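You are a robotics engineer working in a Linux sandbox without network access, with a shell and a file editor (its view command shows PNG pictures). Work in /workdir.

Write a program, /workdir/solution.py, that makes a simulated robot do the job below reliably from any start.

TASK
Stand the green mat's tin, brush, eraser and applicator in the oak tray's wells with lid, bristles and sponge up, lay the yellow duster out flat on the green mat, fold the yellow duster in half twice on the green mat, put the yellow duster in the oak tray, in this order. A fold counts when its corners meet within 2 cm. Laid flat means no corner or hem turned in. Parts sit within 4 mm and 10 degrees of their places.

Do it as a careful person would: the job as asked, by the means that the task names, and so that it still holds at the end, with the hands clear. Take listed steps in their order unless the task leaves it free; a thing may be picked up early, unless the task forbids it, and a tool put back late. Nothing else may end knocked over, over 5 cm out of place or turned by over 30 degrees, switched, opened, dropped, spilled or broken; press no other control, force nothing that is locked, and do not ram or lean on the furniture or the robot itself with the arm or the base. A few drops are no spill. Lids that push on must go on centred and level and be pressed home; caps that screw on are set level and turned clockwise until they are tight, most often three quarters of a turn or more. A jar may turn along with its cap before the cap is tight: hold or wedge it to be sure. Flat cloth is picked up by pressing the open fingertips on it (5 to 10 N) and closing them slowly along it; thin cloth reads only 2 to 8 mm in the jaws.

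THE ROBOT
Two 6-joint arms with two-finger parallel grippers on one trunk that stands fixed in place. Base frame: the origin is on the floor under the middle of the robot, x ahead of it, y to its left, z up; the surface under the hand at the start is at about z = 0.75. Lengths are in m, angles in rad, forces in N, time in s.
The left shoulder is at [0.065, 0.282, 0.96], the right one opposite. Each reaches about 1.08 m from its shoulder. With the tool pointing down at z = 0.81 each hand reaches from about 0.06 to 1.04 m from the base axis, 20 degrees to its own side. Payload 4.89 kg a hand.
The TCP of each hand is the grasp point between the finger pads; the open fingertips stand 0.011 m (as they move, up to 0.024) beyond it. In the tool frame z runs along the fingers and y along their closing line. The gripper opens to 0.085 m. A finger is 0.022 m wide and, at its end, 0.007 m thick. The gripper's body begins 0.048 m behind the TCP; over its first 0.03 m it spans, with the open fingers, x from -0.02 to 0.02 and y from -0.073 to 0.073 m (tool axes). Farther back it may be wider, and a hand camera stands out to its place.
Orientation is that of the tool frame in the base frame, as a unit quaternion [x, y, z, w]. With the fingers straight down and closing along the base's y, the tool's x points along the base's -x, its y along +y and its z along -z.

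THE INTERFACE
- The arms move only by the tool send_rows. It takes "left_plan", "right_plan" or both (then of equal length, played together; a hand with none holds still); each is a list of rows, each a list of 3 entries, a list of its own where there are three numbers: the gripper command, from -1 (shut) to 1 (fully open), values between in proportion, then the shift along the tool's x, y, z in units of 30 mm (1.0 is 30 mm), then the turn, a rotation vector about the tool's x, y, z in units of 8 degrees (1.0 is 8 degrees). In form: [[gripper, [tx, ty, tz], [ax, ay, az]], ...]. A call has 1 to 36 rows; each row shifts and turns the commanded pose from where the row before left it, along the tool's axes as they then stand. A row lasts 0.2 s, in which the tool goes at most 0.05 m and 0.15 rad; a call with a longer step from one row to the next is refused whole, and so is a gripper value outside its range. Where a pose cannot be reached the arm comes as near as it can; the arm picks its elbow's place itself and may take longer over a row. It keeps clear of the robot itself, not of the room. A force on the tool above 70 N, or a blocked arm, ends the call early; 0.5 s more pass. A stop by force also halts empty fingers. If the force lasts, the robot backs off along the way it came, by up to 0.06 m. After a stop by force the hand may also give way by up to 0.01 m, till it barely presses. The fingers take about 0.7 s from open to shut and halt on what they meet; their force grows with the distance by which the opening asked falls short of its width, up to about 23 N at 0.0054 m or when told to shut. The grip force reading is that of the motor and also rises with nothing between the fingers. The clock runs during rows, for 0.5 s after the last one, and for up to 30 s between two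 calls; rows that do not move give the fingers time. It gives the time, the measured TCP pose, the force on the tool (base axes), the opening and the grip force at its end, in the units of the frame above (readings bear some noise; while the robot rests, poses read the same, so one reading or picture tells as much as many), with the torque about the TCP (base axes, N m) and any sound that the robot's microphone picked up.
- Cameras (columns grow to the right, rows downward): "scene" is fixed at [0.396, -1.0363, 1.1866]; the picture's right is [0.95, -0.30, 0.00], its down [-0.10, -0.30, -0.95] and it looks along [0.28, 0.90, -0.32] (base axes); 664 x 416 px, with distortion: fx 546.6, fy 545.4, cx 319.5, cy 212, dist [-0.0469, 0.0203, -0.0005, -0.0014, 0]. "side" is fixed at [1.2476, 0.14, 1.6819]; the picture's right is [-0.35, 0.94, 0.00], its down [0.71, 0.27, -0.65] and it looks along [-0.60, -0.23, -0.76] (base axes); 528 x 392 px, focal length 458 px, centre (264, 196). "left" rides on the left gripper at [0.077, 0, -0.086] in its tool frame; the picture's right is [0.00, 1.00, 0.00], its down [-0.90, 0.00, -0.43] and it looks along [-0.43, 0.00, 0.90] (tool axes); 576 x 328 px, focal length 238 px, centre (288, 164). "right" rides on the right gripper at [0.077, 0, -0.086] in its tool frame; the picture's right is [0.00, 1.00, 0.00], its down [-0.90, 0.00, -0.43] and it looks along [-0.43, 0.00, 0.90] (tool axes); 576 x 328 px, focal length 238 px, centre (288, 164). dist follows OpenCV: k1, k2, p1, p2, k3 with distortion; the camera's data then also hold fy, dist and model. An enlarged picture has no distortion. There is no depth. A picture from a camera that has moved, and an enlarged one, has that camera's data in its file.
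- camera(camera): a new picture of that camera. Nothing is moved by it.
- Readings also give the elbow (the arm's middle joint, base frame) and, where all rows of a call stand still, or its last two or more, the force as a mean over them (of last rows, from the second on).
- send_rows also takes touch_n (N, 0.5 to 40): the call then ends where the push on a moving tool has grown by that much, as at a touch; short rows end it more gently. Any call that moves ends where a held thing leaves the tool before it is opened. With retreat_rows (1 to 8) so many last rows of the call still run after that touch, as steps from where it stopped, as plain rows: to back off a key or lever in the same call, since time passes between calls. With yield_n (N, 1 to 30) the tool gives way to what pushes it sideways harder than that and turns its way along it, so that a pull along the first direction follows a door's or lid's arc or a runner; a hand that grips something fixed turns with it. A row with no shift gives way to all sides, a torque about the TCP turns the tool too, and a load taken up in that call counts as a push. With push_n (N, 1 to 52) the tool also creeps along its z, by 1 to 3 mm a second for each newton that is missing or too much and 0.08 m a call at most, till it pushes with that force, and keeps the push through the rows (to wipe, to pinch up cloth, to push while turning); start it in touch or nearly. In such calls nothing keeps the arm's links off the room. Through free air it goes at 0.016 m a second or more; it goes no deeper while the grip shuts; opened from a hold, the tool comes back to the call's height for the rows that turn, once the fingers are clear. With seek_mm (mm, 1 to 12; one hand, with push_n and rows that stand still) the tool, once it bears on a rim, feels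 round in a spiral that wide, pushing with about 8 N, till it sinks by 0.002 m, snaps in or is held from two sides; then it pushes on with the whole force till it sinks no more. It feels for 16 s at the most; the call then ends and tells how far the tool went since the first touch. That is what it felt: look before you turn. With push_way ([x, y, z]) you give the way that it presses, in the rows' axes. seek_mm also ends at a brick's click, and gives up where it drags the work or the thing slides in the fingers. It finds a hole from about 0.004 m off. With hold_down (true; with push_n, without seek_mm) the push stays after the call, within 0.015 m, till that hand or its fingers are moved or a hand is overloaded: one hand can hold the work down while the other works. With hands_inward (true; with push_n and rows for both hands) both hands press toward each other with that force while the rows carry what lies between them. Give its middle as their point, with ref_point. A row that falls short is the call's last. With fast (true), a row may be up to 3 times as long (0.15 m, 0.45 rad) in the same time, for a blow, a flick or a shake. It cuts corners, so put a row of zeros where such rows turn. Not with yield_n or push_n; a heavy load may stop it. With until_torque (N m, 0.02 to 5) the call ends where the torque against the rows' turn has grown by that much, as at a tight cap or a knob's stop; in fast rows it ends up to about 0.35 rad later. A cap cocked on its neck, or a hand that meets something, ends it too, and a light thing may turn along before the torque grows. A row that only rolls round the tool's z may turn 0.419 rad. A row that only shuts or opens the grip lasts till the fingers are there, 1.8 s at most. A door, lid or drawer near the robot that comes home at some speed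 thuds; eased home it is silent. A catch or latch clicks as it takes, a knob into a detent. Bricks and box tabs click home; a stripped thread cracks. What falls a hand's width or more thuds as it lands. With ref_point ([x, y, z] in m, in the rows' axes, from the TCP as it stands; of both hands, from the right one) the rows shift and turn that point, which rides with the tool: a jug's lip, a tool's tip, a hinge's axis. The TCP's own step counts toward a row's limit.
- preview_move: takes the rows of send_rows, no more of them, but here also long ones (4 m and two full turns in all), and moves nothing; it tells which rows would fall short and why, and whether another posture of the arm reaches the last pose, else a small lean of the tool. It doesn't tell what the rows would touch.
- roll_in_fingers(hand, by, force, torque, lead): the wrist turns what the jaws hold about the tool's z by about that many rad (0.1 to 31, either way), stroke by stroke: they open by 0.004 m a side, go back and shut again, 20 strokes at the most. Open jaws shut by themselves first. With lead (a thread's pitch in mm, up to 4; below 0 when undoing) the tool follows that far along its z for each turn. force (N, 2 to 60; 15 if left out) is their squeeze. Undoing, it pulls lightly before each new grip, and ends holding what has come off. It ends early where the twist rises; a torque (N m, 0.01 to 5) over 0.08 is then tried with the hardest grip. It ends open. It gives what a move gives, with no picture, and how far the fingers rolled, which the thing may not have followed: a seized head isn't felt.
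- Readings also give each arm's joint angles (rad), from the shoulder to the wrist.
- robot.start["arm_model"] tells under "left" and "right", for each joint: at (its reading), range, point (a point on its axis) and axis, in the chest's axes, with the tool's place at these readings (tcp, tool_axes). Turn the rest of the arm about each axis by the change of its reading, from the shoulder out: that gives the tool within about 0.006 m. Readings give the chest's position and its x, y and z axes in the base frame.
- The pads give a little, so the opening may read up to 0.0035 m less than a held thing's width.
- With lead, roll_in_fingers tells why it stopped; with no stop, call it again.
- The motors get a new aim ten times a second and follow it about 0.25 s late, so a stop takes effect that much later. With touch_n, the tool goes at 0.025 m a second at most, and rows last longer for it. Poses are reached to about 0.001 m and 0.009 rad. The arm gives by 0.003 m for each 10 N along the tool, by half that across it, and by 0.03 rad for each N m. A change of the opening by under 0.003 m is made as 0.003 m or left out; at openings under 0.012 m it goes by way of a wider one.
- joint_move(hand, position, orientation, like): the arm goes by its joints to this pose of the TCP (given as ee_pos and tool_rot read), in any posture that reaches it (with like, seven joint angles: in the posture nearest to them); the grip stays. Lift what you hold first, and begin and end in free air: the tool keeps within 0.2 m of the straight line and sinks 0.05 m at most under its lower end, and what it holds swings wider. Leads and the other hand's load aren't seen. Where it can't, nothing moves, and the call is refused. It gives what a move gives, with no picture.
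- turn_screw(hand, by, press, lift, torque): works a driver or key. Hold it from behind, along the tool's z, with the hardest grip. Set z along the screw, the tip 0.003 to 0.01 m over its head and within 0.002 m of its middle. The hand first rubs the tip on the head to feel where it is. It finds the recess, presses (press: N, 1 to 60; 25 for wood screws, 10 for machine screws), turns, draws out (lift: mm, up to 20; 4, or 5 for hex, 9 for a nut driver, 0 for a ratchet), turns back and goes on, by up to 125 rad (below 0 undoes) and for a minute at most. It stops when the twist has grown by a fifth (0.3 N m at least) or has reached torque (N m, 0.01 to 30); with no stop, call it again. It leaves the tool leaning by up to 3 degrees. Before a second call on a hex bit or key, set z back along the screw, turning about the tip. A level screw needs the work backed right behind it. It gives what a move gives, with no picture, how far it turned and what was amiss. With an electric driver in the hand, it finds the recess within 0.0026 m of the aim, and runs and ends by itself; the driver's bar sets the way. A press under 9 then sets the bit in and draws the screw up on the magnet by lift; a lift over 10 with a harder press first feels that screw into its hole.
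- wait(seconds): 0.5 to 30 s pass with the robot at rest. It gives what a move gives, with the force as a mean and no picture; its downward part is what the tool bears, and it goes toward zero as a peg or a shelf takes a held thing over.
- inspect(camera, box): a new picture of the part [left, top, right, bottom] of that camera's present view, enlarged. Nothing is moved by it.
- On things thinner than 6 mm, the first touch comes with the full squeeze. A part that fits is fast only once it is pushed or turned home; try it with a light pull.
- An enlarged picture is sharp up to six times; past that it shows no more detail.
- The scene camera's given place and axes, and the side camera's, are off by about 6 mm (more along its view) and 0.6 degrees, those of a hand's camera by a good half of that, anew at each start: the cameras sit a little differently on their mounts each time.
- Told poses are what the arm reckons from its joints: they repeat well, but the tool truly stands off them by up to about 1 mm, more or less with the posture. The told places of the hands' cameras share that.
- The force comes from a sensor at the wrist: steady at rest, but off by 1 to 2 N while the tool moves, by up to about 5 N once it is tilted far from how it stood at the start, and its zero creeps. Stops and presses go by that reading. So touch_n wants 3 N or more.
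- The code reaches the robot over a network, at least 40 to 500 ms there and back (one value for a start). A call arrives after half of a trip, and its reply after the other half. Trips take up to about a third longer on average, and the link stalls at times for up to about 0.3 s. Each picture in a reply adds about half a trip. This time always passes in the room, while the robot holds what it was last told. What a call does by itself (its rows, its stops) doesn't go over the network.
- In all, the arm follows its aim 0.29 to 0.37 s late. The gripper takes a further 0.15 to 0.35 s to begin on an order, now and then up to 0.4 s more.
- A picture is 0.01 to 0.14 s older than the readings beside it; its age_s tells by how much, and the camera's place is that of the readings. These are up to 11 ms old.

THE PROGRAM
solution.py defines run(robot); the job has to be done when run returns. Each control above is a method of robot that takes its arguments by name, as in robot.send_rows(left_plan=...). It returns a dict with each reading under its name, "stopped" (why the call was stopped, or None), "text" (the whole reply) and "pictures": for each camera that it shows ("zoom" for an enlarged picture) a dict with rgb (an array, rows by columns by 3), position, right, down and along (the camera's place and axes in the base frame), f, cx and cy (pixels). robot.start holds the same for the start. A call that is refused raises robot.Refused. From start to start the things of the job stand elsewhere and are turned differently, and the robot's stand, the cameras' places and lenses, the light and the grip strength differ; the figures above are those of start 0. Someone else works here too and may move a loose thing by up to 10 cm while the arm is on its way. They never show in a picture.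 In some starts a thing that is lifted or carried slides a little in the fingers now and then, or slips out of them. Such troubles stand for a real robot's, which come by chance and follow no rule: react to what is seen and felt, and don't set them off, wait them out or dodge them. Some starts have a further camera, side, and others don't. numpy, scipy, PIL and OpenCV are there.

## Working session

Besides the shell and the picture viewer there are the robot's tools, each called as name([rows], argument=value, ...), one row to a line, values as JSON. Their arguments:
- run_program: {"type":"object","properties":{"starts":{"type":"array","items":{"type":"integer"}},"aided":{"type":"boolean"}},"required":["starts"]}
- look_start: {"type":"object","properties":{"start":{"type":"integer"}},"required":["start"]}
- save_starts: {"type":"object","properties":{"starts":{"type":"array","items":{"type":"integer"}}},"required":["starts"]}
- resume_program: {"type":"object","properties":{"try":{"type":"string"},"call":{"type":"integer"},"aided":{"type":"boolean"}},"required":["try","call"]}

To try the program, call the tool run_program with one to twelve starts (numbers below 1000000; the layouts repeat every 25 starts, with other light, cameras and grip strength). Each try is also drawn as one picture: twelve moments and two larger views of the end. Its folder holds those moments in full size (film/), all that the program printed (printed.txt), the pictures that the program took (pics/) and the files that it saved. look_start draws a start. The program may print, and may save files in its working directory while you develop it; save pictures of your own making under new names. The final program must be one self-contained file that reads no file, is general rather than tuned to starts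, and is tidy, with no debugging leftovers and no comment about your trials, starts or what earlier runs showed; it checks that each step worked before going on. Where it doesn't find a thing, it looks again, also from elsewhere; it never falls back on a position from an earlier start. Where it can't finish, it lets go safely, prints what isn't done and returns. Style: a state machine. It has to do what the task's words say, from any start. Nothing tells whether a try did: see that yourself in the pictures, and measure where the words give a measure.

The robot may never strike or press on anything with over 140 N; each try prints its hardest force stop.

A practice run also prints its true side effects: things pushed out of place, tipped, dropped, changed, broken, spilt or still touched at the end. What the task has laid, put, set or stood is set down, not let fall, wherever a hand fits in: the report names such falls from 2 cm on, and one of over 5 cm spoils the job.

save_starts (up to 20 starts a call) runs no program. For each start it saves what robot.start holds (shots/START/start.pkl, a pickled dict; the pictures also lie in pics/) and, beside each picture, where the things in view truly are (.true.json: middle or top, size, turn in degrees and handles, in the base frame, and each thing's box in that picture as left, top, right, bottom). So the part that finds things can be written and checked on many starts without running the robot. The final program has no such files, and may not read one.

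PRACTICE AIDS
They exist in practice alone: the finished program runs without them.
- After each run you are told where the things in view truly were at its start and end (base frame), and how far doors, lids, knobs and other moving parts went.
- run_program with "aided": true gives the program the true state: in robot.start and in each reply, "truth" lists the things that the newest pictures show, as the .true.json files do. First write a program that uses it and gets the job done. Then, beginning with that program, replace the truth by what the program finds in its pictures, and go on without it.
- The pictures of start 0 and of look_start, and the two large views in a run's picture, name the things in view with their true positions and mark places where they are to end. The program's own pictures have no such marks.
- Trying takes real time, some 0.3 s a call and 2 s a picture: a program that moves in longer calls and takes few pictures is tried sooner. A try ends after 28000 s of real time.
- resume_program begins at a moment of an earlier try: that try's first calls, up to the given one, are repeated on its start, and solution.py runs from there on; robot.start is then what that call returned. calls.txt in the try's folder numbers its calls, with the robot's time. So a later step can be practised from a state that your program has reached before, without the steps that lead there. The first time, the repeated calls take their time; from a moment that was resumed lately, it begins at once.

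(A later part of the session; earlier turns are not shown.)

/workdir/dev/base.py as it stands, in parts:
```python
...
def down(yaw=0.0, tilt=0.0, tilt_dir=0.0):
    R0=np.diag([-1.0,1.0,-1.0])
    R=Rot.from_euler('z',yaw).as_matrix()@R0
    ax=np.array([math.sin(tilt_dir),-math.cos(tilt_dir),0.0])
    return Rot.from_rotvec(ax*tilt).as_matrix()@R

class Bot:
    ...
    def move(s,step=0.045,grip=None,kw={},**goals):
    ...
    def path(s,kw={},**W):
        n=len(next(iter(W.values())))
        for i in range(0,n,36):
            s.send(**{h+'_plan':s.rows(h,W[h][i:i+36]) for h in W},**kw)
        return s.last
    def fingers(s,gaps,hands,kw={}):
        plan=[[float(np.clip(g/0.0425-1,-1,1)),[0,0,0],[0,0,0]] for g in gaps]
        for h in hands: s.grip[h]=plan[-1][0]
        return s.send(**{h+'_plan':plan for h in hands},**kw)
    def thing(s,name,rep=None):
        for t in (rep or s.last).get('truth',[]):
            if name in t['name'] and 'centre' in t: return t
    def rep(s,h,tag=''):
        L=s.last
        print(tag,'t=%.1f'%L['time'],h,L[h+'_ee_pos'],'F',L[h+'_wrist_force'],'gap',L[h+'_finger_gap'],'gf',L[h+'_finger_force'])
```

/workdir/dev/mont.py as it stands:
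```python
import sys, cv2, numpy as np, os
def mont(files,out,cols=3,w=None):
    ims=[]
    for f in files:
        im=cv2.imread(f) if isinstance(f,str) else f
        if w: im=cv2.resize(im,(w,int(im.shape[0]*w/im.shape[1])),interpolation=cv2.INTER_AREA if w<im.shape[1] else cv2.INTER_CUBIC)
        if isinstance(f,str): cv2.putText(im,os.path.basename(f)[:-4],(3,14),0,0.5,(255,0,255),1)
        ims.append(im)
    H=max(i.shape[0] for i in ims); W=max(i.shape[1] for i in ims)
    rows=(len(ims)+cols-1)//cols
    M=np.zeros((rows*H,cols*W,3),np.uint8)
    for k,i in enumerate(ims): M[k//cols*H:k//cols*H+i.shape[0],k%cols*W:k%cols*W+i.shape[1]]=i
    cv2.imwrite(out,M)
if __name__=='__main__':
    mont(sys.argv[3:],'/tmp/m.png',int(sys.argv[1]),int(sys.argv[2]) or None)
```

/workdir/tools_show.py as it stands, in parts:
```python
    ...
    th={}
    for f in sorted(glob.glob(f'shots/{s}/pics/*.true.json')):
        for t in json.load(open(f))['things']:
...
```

View /tmp/m.png

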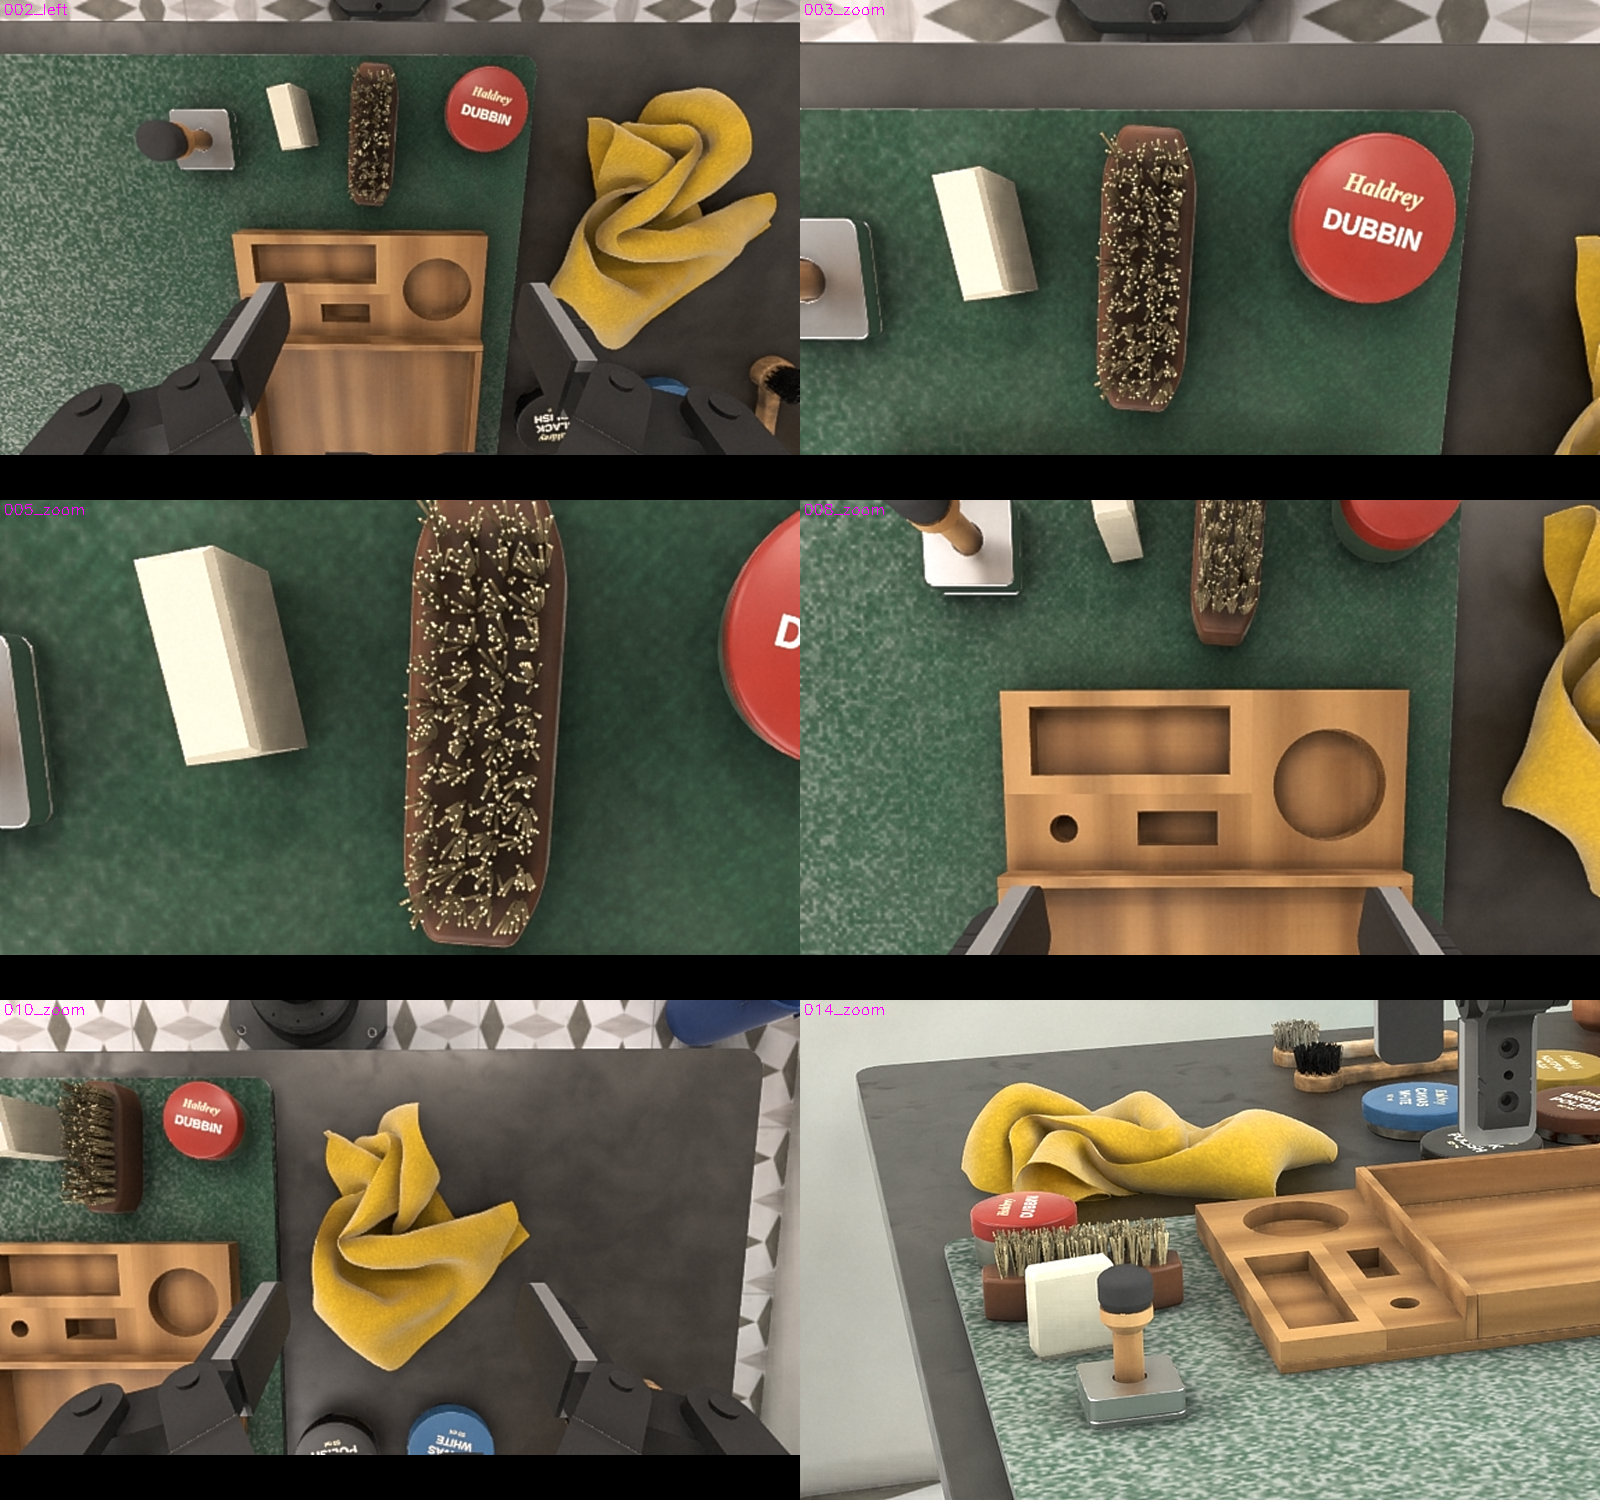

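```bash
cd /workdir; cat > dev/cam.py <<'E'
import numpy as np, json, cv2
def project(c,P):
    P=np.atleast_2d(np.array(P,float))-np.array(c['position'])
    z=P@np.array(c['along']); x=P@np.array(c['right'])/z; y=P@np.array(c['down'])/z
    if 'dist' in c and c['dist'] is not None:
        k1,k2,p1,p2,k3=c['dist']; r=x*x+y*y; g=1+k1*r+k2*r*r+k3*r**3
        x,y=x*g+2*p1*x*y+p2*(r+2*x*x), y*g+p1*(r+2*y*y)+2*p2*x*y
    return np.stack([c['cx']+c['f']*x,c['cy']+c.get('fy',c['f'])*y],1)
def load(f):
    c=json.load(open(f[:-4]+'.json')); c['rgb']=cv2.imread(f)[:,:,::-1].copy()
    for k in('position','right','down','along'): c[k]=np.array(c[k])
    return c
def ortho(c,x0,x1,y0,y1,z,res):
    xs=np.arange(x0,x1,res); ys=np.arange(y0,y1,res)
    X,Y=np.meshgrid(xs,ys,indexing='ij')
    uv=project(c,np.stack([X.ravel(),Y.ravel(),np.full(X.size,z)],1)).astype(np.float32)-0.5
    return cv2.remap(c['rgb'],uv[:,0].reshape(X.shape),uv[:,1].reshape(X.shape),cv2.INTER_CUBIC)
E
python3 - <<'E'
import sys; sys.path.insert(0,'dev')
from cam import *; from mont import mont
import glob
ims=[]
for s in range(25):
    c=load(f'shots/{s}/pics/000_left.png')
    t=[t for f in glob.glob(f'shots/{s}/pics/*.true.json') for t in json.load(open(f))['things'] if 'duster' in t['name']][0]
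    cx,cy,_=t['centre']; res=0.001
    im=ortho(c,cx-0.15,cx+0.15,cy-0.15,cy+0.17,0.755,res)[:,:,::-1].copy()
    for k,p in enumerate(t['own_corners']):
        q=(int((p[1]-cy+0.15)/res),int((p[0]-cx+0.15)/res)); cv2.circle(im,q,4,(0,0,255),1); cv2.putText(im,str(k),(q[0]+5,q[1]),0,0.5,(255,255,255),1)
    cv2.putText(im,str(s),(5,20),0,0.7,(0,0,255),2)
    ims.append(im[:300,:320])
mont(ims,'/tmp/m.png',5)
E
```

```text
(no output)
```

View /tmp/m.png

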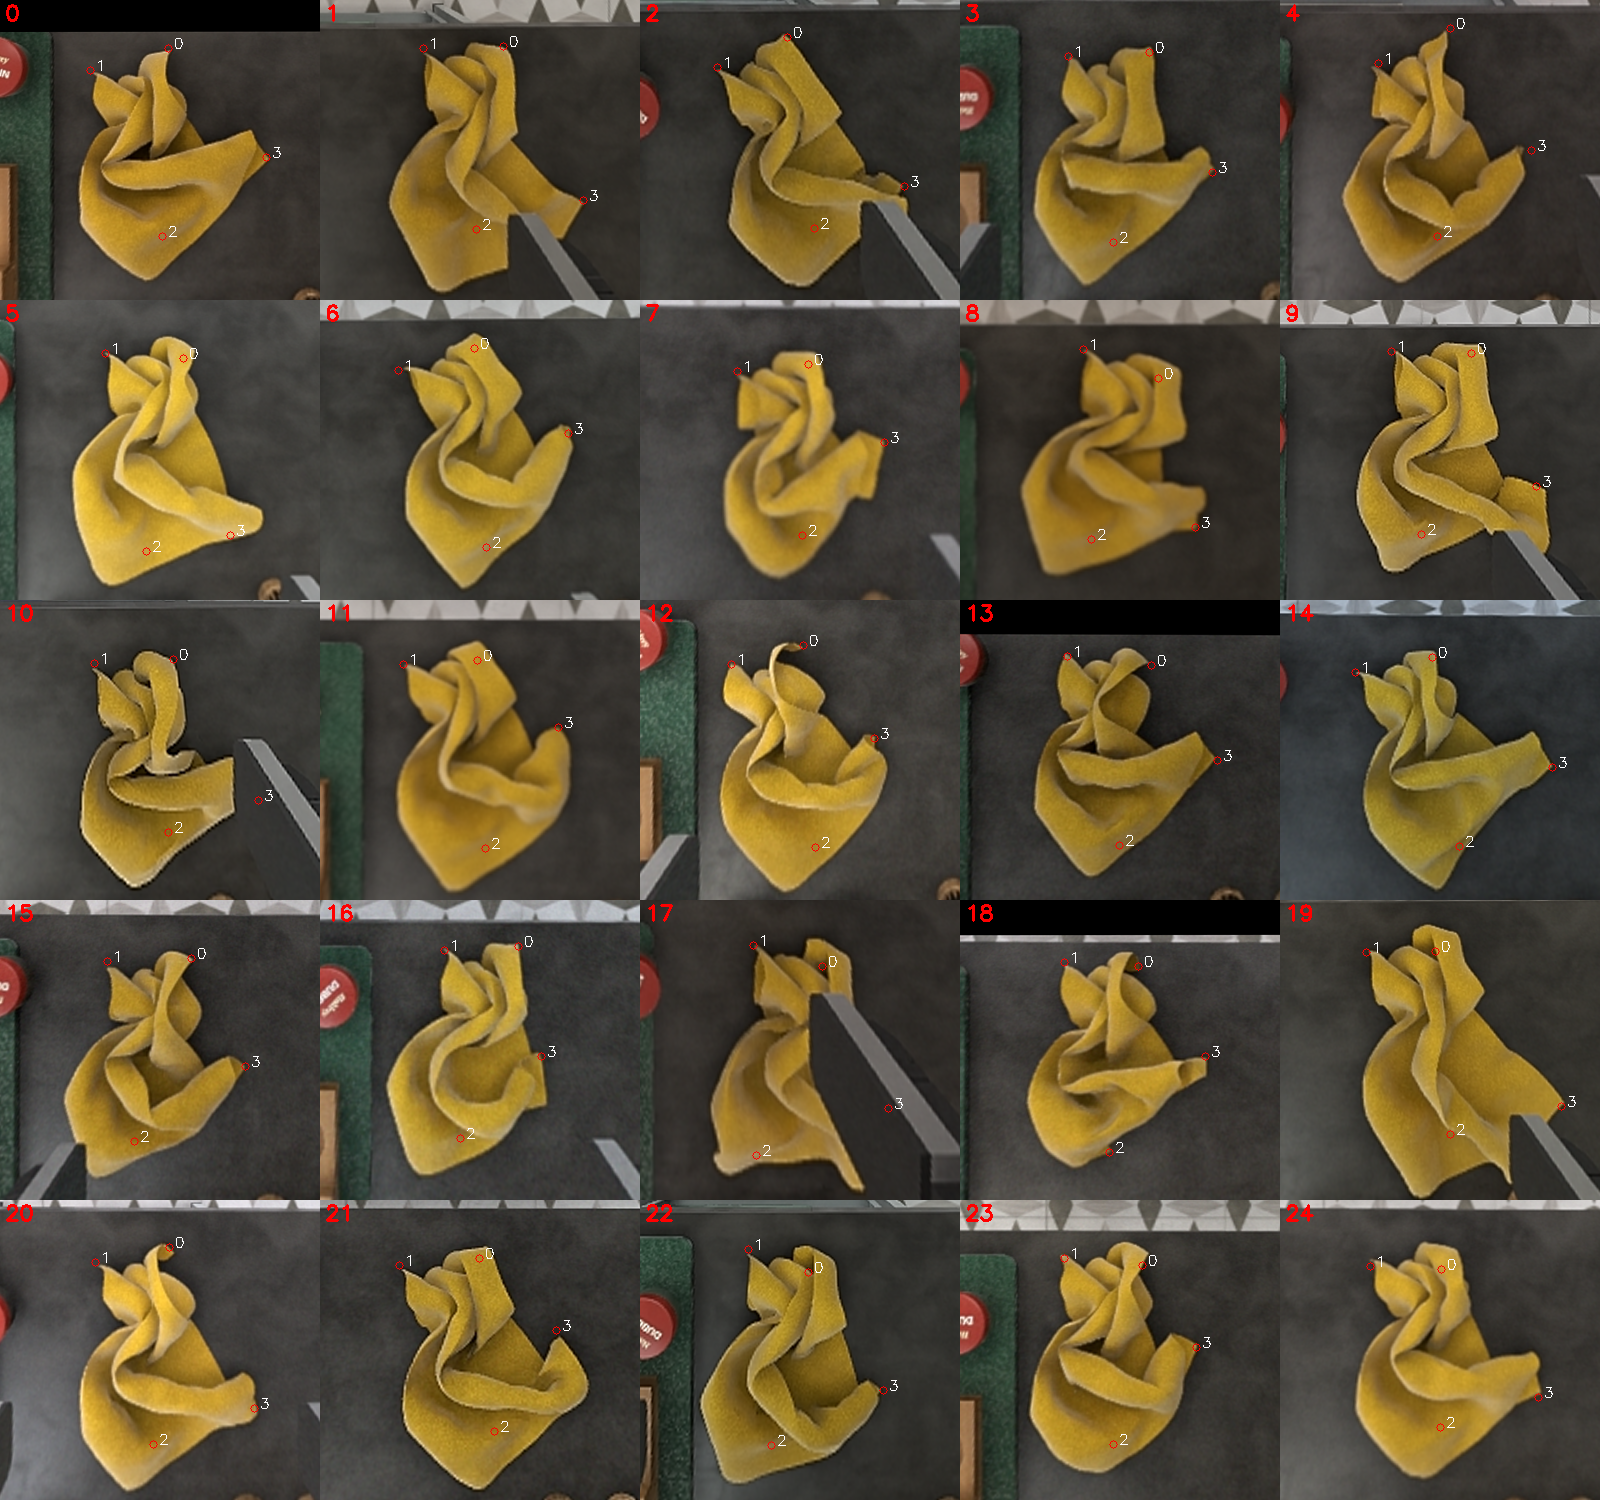

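```bash
cd /workdir; cat > solution.py <<'E'
import sys, os, time
sys.path.insert(0,'/workdir/dev')
from base import *
def run(robot):
    b=Bot(robot)
    def cl(tag):
        r=robot.camera(camera='side'); t=b.thing('duster',r); print(tag, t and (t['own_corners'],t['lies_open'],t['top_z'],t['centre']))
        return t
    b.move(right=([0.6,-0.35,0.80],down()))
    for g in (0.085,0.06,0.04,0.02,0.0):
        b.move(right=([0.6,-0.35,0.792],down()),grip=g); b.fingers([g],['right'])
        b.move(right=([0.6,-0.35,0.76],down()),step=0.003,kw=dict(touch_n=4))
        b.rep('right','touch %.3f'%g)
    b.move(right=([0.5,-0.35,1.0],down()),grip=0.085)
    t=cl('start')
    c=np.array(t['own_corners'][1]); d=np.array([0.8,0.55,0]); d/=np.linalg.norm(d)
    yaw=math.atan2(d[1],d[0]); p=c+d*0.012
    b.move(left=([p[0],p[1],0.84],down(yaw)),grip=0.035)
    robot.camera(camera='left')
    b.move(left=([p[0],p[1],0.776],down(yaw)),step=0.015)
    robot.camera(camera='left')
    b.fingers([0.03,0.02,0.01,0,0,0],['left']); b.rep('left','shut')
    robot.camera(camera='left')
    b.move(left=([p[0],p[1],0.9],down(yaw)),step=0.03); b.rep('left','lift'); cl('lift')
    robot.camera(camera='left')
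    b.move(left=([p[0],p[1],1.25],down(0)),step=0.04); b.rep('left','lift'); cl('hang')
    robot.camera(camera='scene')
    b.move(left=([0.6,-0.1,1.25],down(0)),right=([0.6,-0.45,1.05],down(math.pi/2,math.radians(60),math.pi/2)),step=0.03); b.rep('left','over'); cl('hang')
    robot.camera(camera='scene'); robot.camera(camera='right'); robot.camera(camera='left')
    for k in range(4):
        robot.wait(seconds=0.5); cl('wait')
    for k in range(1,4):
        b.move(left=([0.6,-0.1,1.25],down(k*math.pi/4))); cl('turn'); robot.camera(camera='right')
E
```

```text
(no output)
```

run_program(starts=[0], aided=true)

```text
start 0: the program ran to its end; ended at 56 s after 52 calls; force stops 0; side effects: polishing cloth is still touched; picture: runs/004_start0/film.png
truly, at the start (base frame, m): red dubbin tin middle [0.521, 0.118, 0.773], turned 77.0 degrees; goat-hair buffing brush middle [0.54, 0.037, 0.779], turned -4.0 degrees; sponge-tipped applicator middle [0.542, -0.092, 0.794], turned -90.0 degrees; suede eraser middle [0.527, -0.018, 0.781], turned 10.0 degrees; yellow duster middle [0.605, 0.263, 0.768], its own corners [[0.503, 0.282, 0.759], [0.525, 0.203, 0.759], [0.692, 0.275, 0.751], [0.612, 0.379, 0.751]], 28% lying open; green mat top [0.7, -0.31, 0.759], turned 180.0 degrees; oak tray top [0.808, 0.025, 0.765], turned 180.0 degrees; green mat middle [0.7, -0.19, 0.754], turned -90.0 degrees; steel applicator holder middle [0.542, -0.092, 0.766], turned -90.0 degrees; canvas white lid middle [0.8, 0.31, 0.764], turned -105.0 degrees; canvas white tin middle [0.8, 0.31, 0.758], turned -105.0 degrees; oak valet tray middle [0.762, 0.025, 0.774], turned -90.0 degrees; black polish lid middle [0.81, 0.21, 0.764], turned -80.0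 degrees; black polish dauber middle [0.812, 0.43, 0.764], turned 10.0 degrees; black polish tin middle [0.81, 0.21, 0.758], turned -80.0 degrees; white-bristled dauber middle [0.813, 0.49, 0.764], turned 5.0 degrees
truly, at the end (base frame, m): red dubbin tin middle [0.521, 0.118, 0.773], turned 77.0 degrees; goat-hair buffing brush middle [0.54, 0.037, 0.779], turned -4.0 degrees; sponge-tipped applicator middle [0.542, -0.092, 0.794], turned -90.0 degrees; suede eraser middle [0.527, -0.018, 0.781], turned 10.0 degrees; yellow duster middle [0.602, -0.07, 1.053], its own corners [[0.623, -0.1, 0.968], [0.59, -0.103, 1.227], [0.6, -0.074, 1.003], [0.62, -0.019, 0.869]], 16% lying open; green mat top [0.7, -0.31, 0.759], turned 180.0 degrees; oak tray top [0.808, 0.025, 0.765], turned 180.0 degrees; beige rag middle [0.642, -0.669, 0.767], its own corners [[0.653, -0.675, 0.753], [0.725, -0.716, 0.753], [0.574, -0.772, 0.757], [0.57, -0.629, 0.753]], 38% lying open; black-bristled shoe brush middle [0.781, -0.631, 0.768], turned -108.0 degrees; green mat middle [0.7, -0.19, 0.754], turned -90.0 degrees
 pose now lies on the row's line, as far along as the tool got
touch 0.040 t=14.9 right [0.5998, -0.35, 0.7812] F [0.5, 0.1, 1.4] gap 0.04 gf 0.1
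  stopped: stopped in row 6 (right hand): the force on the tool changed by as much as was asked; the commanded pose now lies on the row's line, as far along as the tool got
touch 0.020 t=19.1 right [0.6001, -0.3499, 0.7831] F [0.8, -1.0, 1.2] gap 0.02 gf 0.0
  stopped: stopped in row 6 (right hand): the force on the tool changed by as much as was asked; the commanded pose now lies on the row's line, as far along as the tool got
touch 0.000 t=23.3 right [0.6, -0.3498, 0.7827] F [0.1, -0.1, 0.5] gap 0.0 gf 13.2
start ([[0.503, 0.282, 0.759], [0.525, 0.203, 0.759], [0.692, 0.275, 0.751], [0.612, 0.379, 0.751]], 0.28, 0.809, [0.605, 0.263, 0.768])
shut t=36.8 left [0.5344, 0.2109, 0.7769] F [-0.1, -0.2, 0.8] gap 0.0016 gf 8.5
lift t=38.6 left [0.5351, 0.2101, 0.8994] F [-0.1, -0.4, 0.2] gap 0.0016 gf 8.3
lift ([[0.435, 0.288, 0.741], [0.525, 0.203, 0.879], [0.681, 0.277, 0.751], [0.615, 0.379, 0.751]], 0.36, 0.907, [0.58, 0.256, 0.786])
lift t=41.4 left [0.5361, 0.2094, 1.2506] F [0.0, -0.2, -0.1] gap 0.0016 gf 9.0
hang ([[0.545, 0.192, 0.975], [0.524, 0.209, 1.231], [0.538, 0.222, 1.01], [0.612, 0.288, 0.887]], 0.18, 1.256, [0.555, 0.23, 1.064])
over t=45.2 left [0.5961, -0.0816, 1.2497] F [0.4, 0.1, 0.0] gap 0.0016 gf 8.4
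hang ([[0.587, -0.108, 0.973], [0.584, -0.083, 1.23], [0.612, -0.087, 1.006], [0.667, -0.102, 0.873]], 0.16, 1.253, [0.615, -0.085, 1.057])
wait ([[0.59, -0.114, 0.973], [0.584, -0.082, 1.23], [0.611, -0.085, 1.006], [0.664, -0.084, 0.872]], 0.16, 1.253, [0.616, -0.081, 1.057])
wait ([[0.587, -0.113, 0.973], [0.584, -0.082, 1.23], [0.61, -0.087, 1.006], [0.664, -0.093, 0.872]], 0.16, 1.253, [0.615, -0.083, 1.057])
wait ([[0.591, -0.113, 0.972], [0.584, -0.082, 1.23], [0.611, -0.085, 1.006], [0.671, -0.086, 0.873]], 0.16, 1.253, [0.617, -0.082, 1.057])
wait ([[0.586, -0.112, 0.973], [0.584, -0.082, 1.23], [0.609, -0.085, 1.006], [0.67, -0.092, 0.873]], 0.16, 1.253, [0.616, -0.083, 1.057])
turn ([[0.597, -0.117, 0.971], [0.584, -0.088, 1.229], [0.611, -0.085, 1.005], [0.668, -0.073, 0.871]], 0.16, 1.252, [0.615, -0.081, 1.056])
turn ([[0.615, -0.112, 0.969], [0.586, -0.097, 1.227], [0.607, -0.079, 1.004], [0.648, -0.036, 0.869]], 0.16, 1.251, [0.61, -0.074, 1.054])
turn ([[0.626, -0.097, 0.968], [0.59, -0.103, 1.227], [0.598, -0.076, 1.003], [0.608, -0.019, 0.868]], 0.16, 1.25, [0.6, -0.07, 1.053])
```

```bash
cd /workdir; grep touch runs/004_start0/printed.txt; python3 dev/mont.py 4 480 $(ls runs/004_start0/pics/*.png | tail -n +6 | grep -v -e 04[0-6]_side )
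```

```text
touch 0.085 t=6.2 right [0.6, -0.3504, 0.7699] F [0.0, -0.6, 0.7] gap 0.0852 gf 0.1
touch 0.060 t=10.7 right [0.6002, -0.3501, 0.7777] F [-0.2, -0.1, 0.4] gap 0.0604 gf 0.1
touch 0.040 t=14.9 right [0.5998, -0.35, 0.7812] F [0.5, 0.1, 1.4] gap 0.04 gf 0.1
touch 0.020 t=19.1 right [0.6001, -0.3499, 0.7831] F [0.8, -1.0, 1.2] gap 0.02 gf 0.0
touch 0.000 t=23.3 right [0.6, -0.3498, 0.7827] F [0.1, -0.1, 0.5] gap 0.0 gf 13.2
```

View /tmp/m.png

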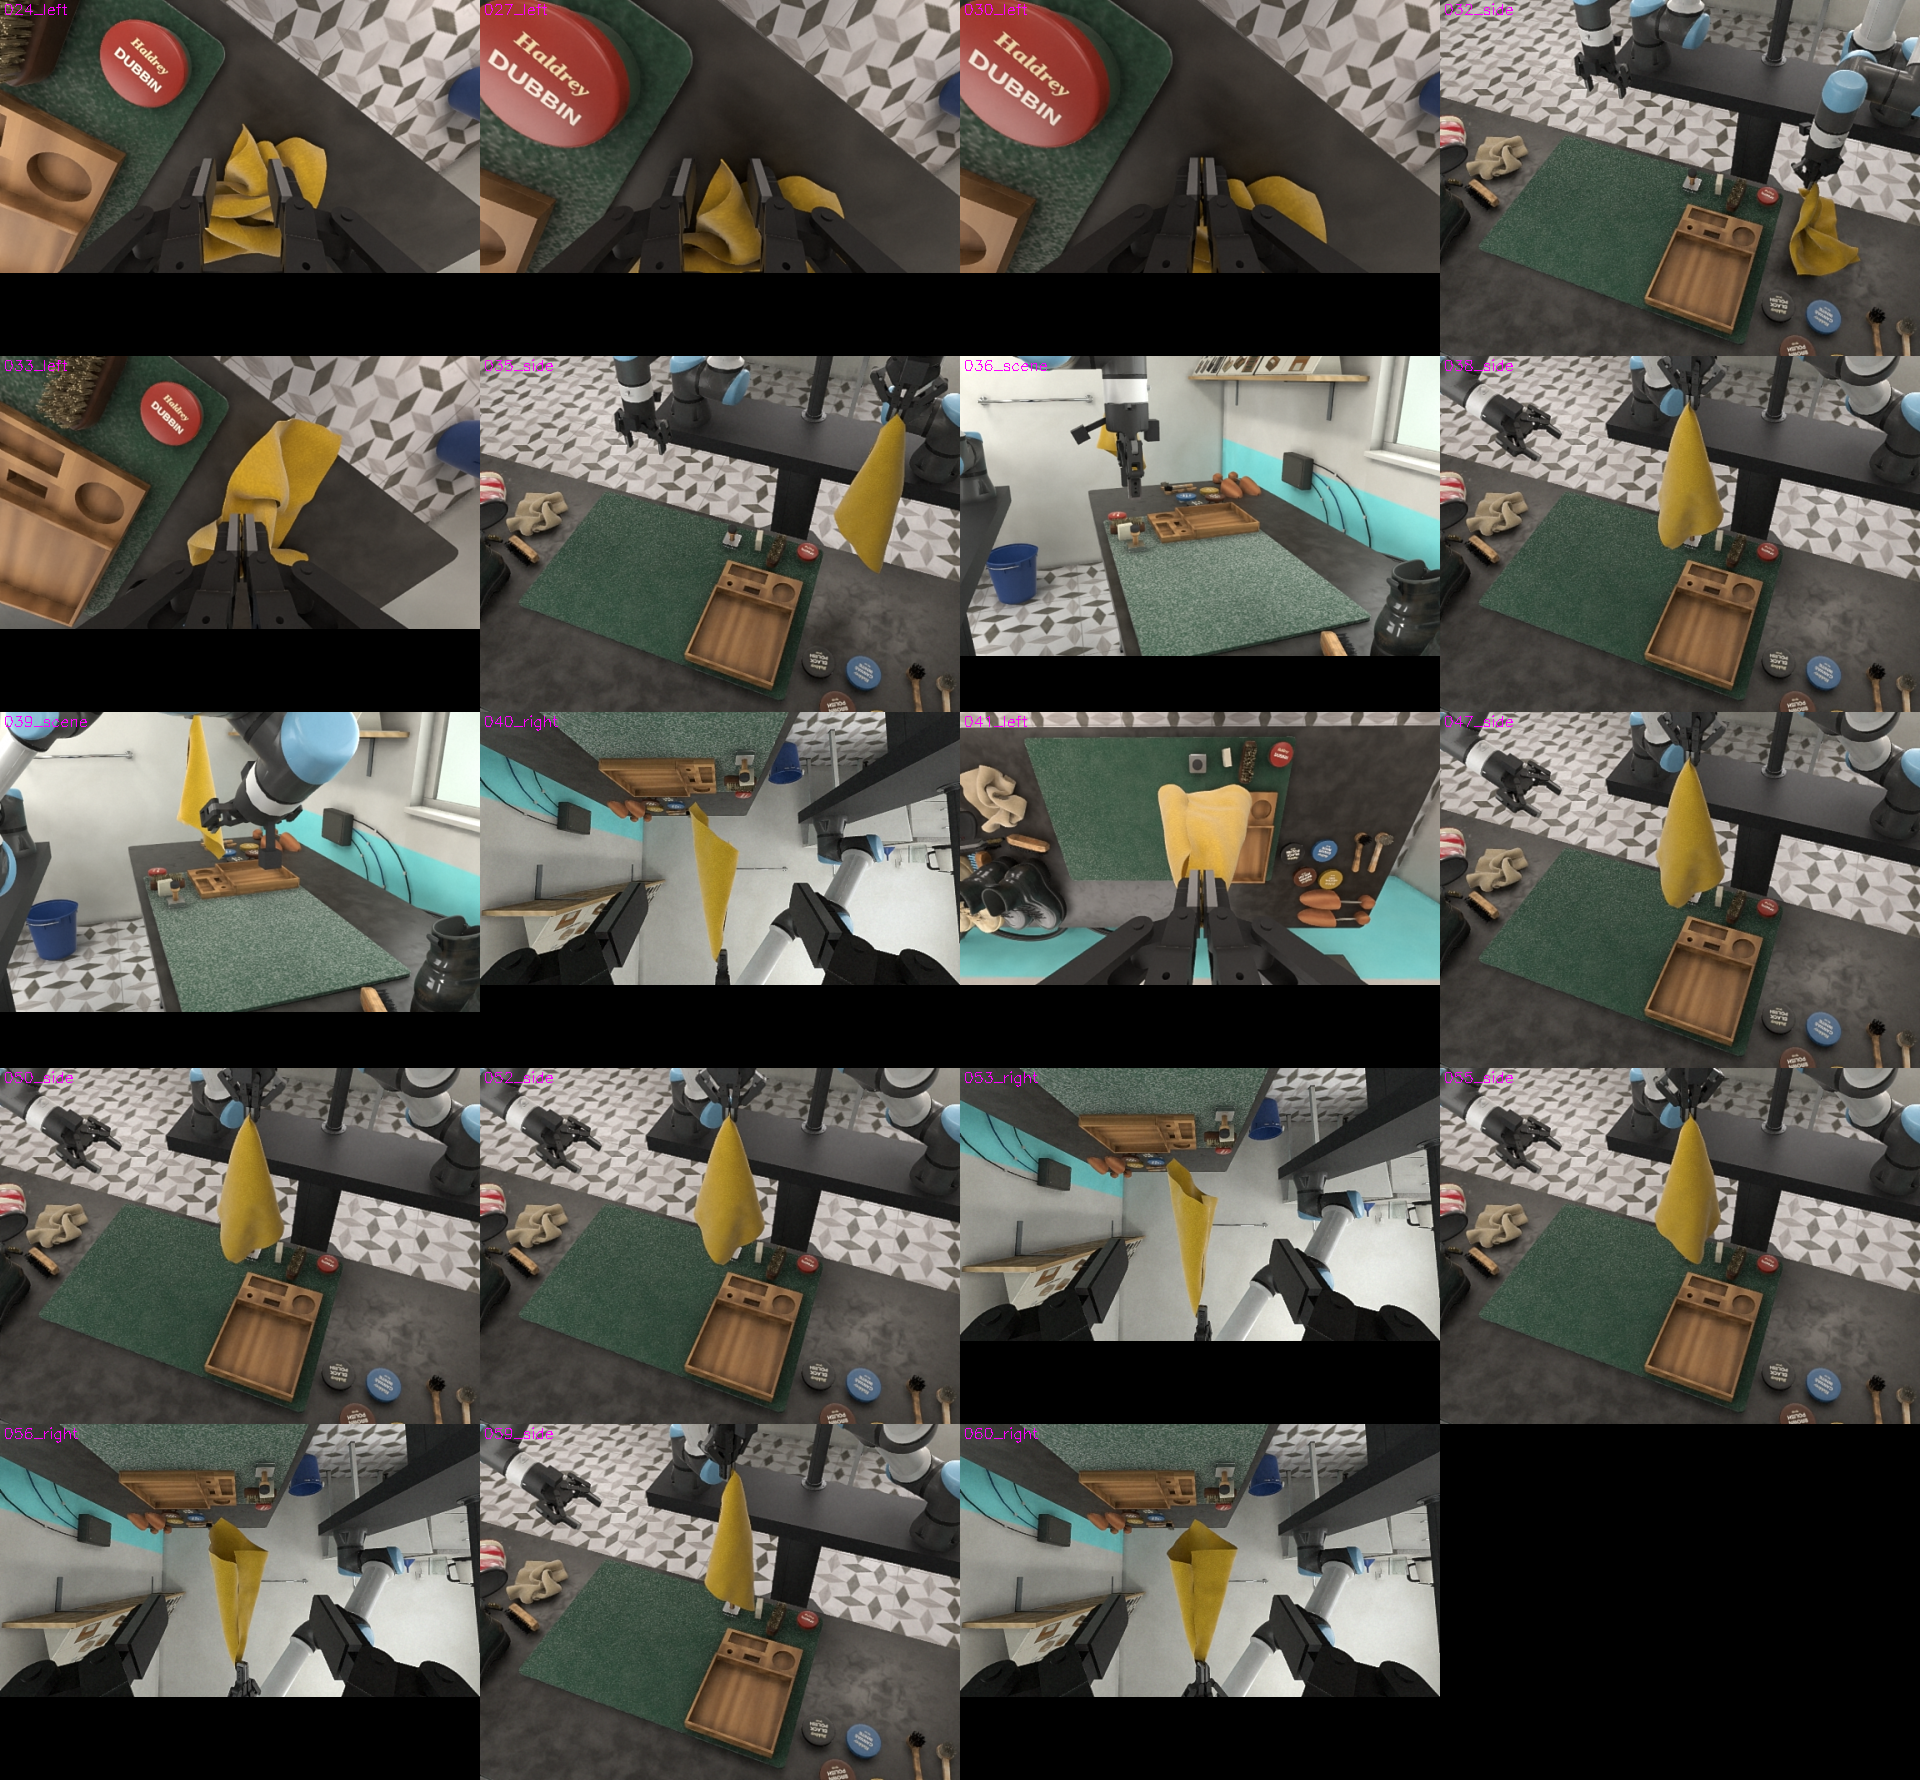

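```bash
cd /workdir; sed -n 28,42p runs/004_start0/calls.txt; cat >> dev/base.py <<'E'

def ext(gap): return float(np.interp(gap,[0,0.01,0.02,0.04,0.06,0.085],[0.0237,0.024,0.0241,0.0222,0.0187,0.011]))
def cl(b,tag,cam='side'):
    r=b.r.camera(camera=cam); t=b.thing('duster',r)
    print(tag, t and (t['own_corners'],t['lies_open'],t['top_z']))
    return t
E
cat > solution.py <<'E'
import sys, os, time
sys.path.insert(0,'/workdir/dev')
from base import *
def run(robot):
    b=Bot(robot); b.grip['left']=-1
    t0=time.time()
    look=([0.66,-0.40,1.08],down(0.0,math.radians(-10)))
    b.move(right=look)
    for k in range(4):
        yaw=[0,math.pi/2,math.pi*0.9,-math.pi/2][k]
        b.move(left=([0.80,-0.15,1.19],down(yaw)),right=([0.5,-0.55,1.1],down()),step=0.04)
        t=cl(b,'hang')
        b.move(left=([0.78,-0.16,1.12],down(yaw)),step=0.03)
        b.move(left=([0.47,-0.19,0.80],down(yaw)),step=0.025)
        b.move(right=([0.68,-0.32,1.02],down(0.0,math.radians(0))))
        t=cl(b,'laid','right')
        b.move(left=([0.62,-0.15,1.19],down(yaw)),right=([0.5,-0.55,1.1],down()),step=0.04)
    print(time.time()-t0)
E
```

```text
28 41.4 s send_rows
29 41.5 s camera
30 41.7 s camera
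31 45.2 s send_rows
32 45.3 s camera
33 45.5 s camera
34 45.6 s camera
35 45.7 s camera
36 46.9 s wait
37 47.0 s camera
38 48.1 s wait
39 48.2 s camera
40 49.3 s wait
41 49.4 s camera
42 50.6 s wait
```

resume_program(try="004_start0", call=30, aided=true)

```text
start 0: the program ran to its end; ended at 82 s after 29 calls; force stops 0; side effects: polishing cloth is still touched; picture: runs/005_start0/film.png
truly, at the start (base frame, m): red dubbin tin middle [0.521, 0.118, 0.773], turned 77.0 degrees; goat-hair buffing brush middle [0.54, 0.037, 0.779], turned -4.0 degrees; sponge-tipped applicator middle [0.542, -0.092, 0.794], turned -90.0 degrees; suede eraser middle [0.527, -0.018, 0.781], turned 10.0 degrees; yellow duster middle [0.605, 0.263, 0.768], its own corners [[0.503, 0.282, 0.759], [0.525, 0.203, 0.759], [0.692, 0.275, 0.751], [0.612, 0.379, 0.751]], 28% lying open; green mat top [0.7, -0.31, 0.759], turned 180.0 degrees; oak tray top [0.808, 0.025, 0.765], turned 180.0 degrees; green mat middle [0.7, -0.19, 0.754], turned -90.0 degrees; steel applicator holder middle [0.542, -0.092, 0.766], turned -90.0 degrees; canvas white lid middle [0.8, 0.31, 0.764], turned -105.0 degrees; canvas white tin middle [0.8, 0.31, 0.758], turned -105.0 degrees; oak valet tray middle [0.762, 0.025, 0.774], turned -90.0 degrees; black polish lid middle [0.81, 0.21, 0.764], turned -80.0 degrees; black polish dauber middle [0.812, 0.43, 0.764], turned 10.0 degrees; black polish tin middle [0.81, 0.21, 0.758], turned -80.0 degrees; white-bristled dauber middle [0.813, 0.49, 0.764], turned 5.0 degrees
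truly, at the end (base frame, m): red dubbin tin middle [0.521, 0.118, 0.773], turned 77.0 degrees; goat-hair buffing brush middle [0.54, 0.037, 0.779], turned -4.0 degrees; sponge-tipped applicator middle [0.535, -0.091, 0.795], turned -101.0 degrees; suede eraser middle [0.527, -0.018, 0.781], turned 10.0 degrees; yellow duster middle [0.549, -0.151, 0.809], its own corners [[0.574, -0.147, 0.76], [0.546, -0.179, 0.941], [0.568, -0.141, 0.767], [0.607, -0.053, 0.786]], 20% lying open; green mat top [0.7, -0.31, 0.759], turned 180.0 degrees; oak tray top [0.808, 0.025, 0.765], turned 180.0 degrees; steel applicator holder middle [0.542, -0.092, 0.766], turned -90.0 degrees; green mat middle [0.7, -0.19, 0.754], turned -90.0 degrees; oak valet tray middle [0.762, 0.025, 0.774], turned -90.0 degrees; black-bristled shoe brush middle [0.781, -0.631, 0.768], turned -108.0 degrees; beige rag middle [0.642, -0.669, 0.767], its own corners [[0.653, -0.675, 0.753], [0.725, -0.716, 0.753], [0.574, -0.772, 0.757], [0.57, -0.629, 0.753]], 38% lying open
hang ([[0.676, -0.016, 0.936], [0.681, -0.005, 1.194], [0.695, 0.01, 0.971], [0.769, 0.009, 0.837]], 0.17, 1.217)
laid ([[0.579, -0.112, 0.764], [0.458, -0.19, 0.781], [0.589, -0.104, 0.76], [0.768, -0.032, 0.766]], 0.37, 0.827)
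hang ([[0.626, -0.163, 0.886], [0.602, -0.153, 1.146], [0.629, -0.151, 0.921], [0.69, -0.147, 0.788]], 0.16, 1.169)
laid ([[0.563, -0.165, 0.759], [0.47, -0.202, 0.78], [0.54, -0.149, 0.765], [0.703, -0.137, 0.765]], 0.28, 0.811)
hang ([[0.61, -0.124, 0.887], [0.613, -0.163, 1.151], [0.615, -0.119, 0.926], [0.639, -0.061, 0.799]], 0.16, 1.175)
laid ([[0.574, -0.147, 0.76], [0.538, -0.184, 0.93], [0.568, -0.142, 0.768], [0.608, -0.053, 0.786]], 0.2, 0.953)
hang ([[0.574, -0.147, 0.76], [0.544, -0.18, 0.941], [0.568, -0.141, 0.767], [0.608, -0.053, 0.786]], 0.2, 0.964)
laid ([[0.574, -0.147, 0.76], [0.546, -0.179, 0.941], [0.568, -0.141, 0.767], [0.607, -0.053, 0.786]], 0.2, 0.964)
116.73024392127991
```

```bash
cd /workdir
cat > dev/kin.py <<'E'
import math, numpy as np
from scipy.spatial.transform import Rotation as Rot
UPPER,FORE,OFFSET,WRIST,TOOL=0.425,0.392,0.134,0.100,0.2421
BASE={'left':np.array([0.06,0.42,0.96]),'right':np.array([0.06,-0.42,0.96])}
SIDE={'left':1.0,'right':-1.0}
def joints(hand,p,R):
    s=SIDE[hand]
    w=p-TOOL*R[:,2]-BASE[hand]
    r=math.hypot(w[0],w[1])
    a=math.atan2(w[1],w[0])+s*math.asin(OFFSET/r)
    u=np.array([math.cos(a),math.sin(a),0.0]); n=np.array([-u[1],u[0],0.0])
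    k=np.cross(R[:,2],n); sn=np.linalg.norm(k); k/=sn
    e=w-WRIST*k
    span=math.hypot(e@u,e[2])
    roll=math.atan2(k@R[:,1],-k@R[:,0])
    bend=math.acos(np.clip((span**2-UPPER**2-FORE**2)/(2*UPPER*FORE),-1,1))
    return dict(q1=-s*a,span=span,bend=bend,roll=roll,q5=math.acos(R[:,2]@n),q4=math.atan2(k[2],k@u))
E
python3 - <<'E'
import sys; sys.path.insert(0,'dev')
from kin import *
import pickle
for s in (0,3,4,17):
    st=pickle.load(open(f'shots/{s}/start.pkl','rb'))
    for h in ('left','right'):
        print(h,st[h+'_joint angles'],{k:round(v,3) for k,v in joints(h,np.array(st[h+'_ee_pos']),Rot.from_quat(st[h+'_tool_rot']).as_matrix()).items()})
print([0.354, 0.51, 0.0, 1.443, 1.792, 1.506, 0.354],joints('left',np.array([0.6001, 0.0608, 0.9308]),Rot.from_quat([-0.002, 0.996, -0.002, -0.086]).as_matrix()))
E
```

```text
left [-0.042, 0.182, 0.0, 1.651, 1.831, 1.571, -0.038] {'q1': -0.041, 'span': 0.555, 'bend': 1.65, 'roll': 0.039, 'q5': 1.571, 'q4': 0.0}
right [0.154, 0.344, 0.0, 1.511, 1.855, 1.571, 0.154] {'q1': 0.153, 'span': 0.595, 'bend': 1.511, 'roll': 0.153, 'q5': 1.571, 'q4': 0.0}
left [-0.127, 0.18, 0.0, 1.576, 1.756, 1.571, -0.127] {'q1': -0.127, 'span': 0.577, 'bend': 1.576, 'roll': 0.127, 'q5': 1.571, 'q4': 0.0}
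right [0.267, 0.117, 0.0, 1.648, 1.765, 1.571, 0.269] {'q1': 0.268, 'span': 0.556, 'bend': 1.648, 'roll': 0.27, 'q5': 1.571, 'q4': 0.002}
left [0.169, 0.155, 0.0, 1.644, 1.799, 1.571, 0.171] {'q1': 0.17, 'span': 0.557, 'bend': 1.645, 'roll': -0.17, 'q5': 1.571, 'q4': 0.0}
right [-0.159, 0.195, 0.0, 1.611, 1.808, 1.574, -0.159] {'q1': -0.159, 'span': 0.567, 'bend': 1.61, 'roll': -0.159, 'q5': 1.575, 'q4': 0.001}
left [0.091, -0.061, 0.0, 1.838, 1.778, 1.571, 0.091] {'q1': 0.091, 'span': 0.496, 'bend': 1.838, 'roll': -0.091, 'q5': 1.571, 'q4': 0.0}
right [0.131, 0.349, 0.0, 1.445, 1.794, 1.571, 0.131] {'q1': 0.131, 'span': 0.613, 'bend': 1.447, 'roll': 0.131, 'q5': 1.571, 'q4': 0.0}
[0.354, 0.51, 0.0, 1.443, 1.792, 1.506, 0.354] {'q1': 0.35449557489039163, 'span': 0.6138642001766759, 'bend': 1.4427750762950253, 'roll': -0.35340293310822796, 'q5': 1.634397543615901, 'q4': -0.1602502618675597}
```

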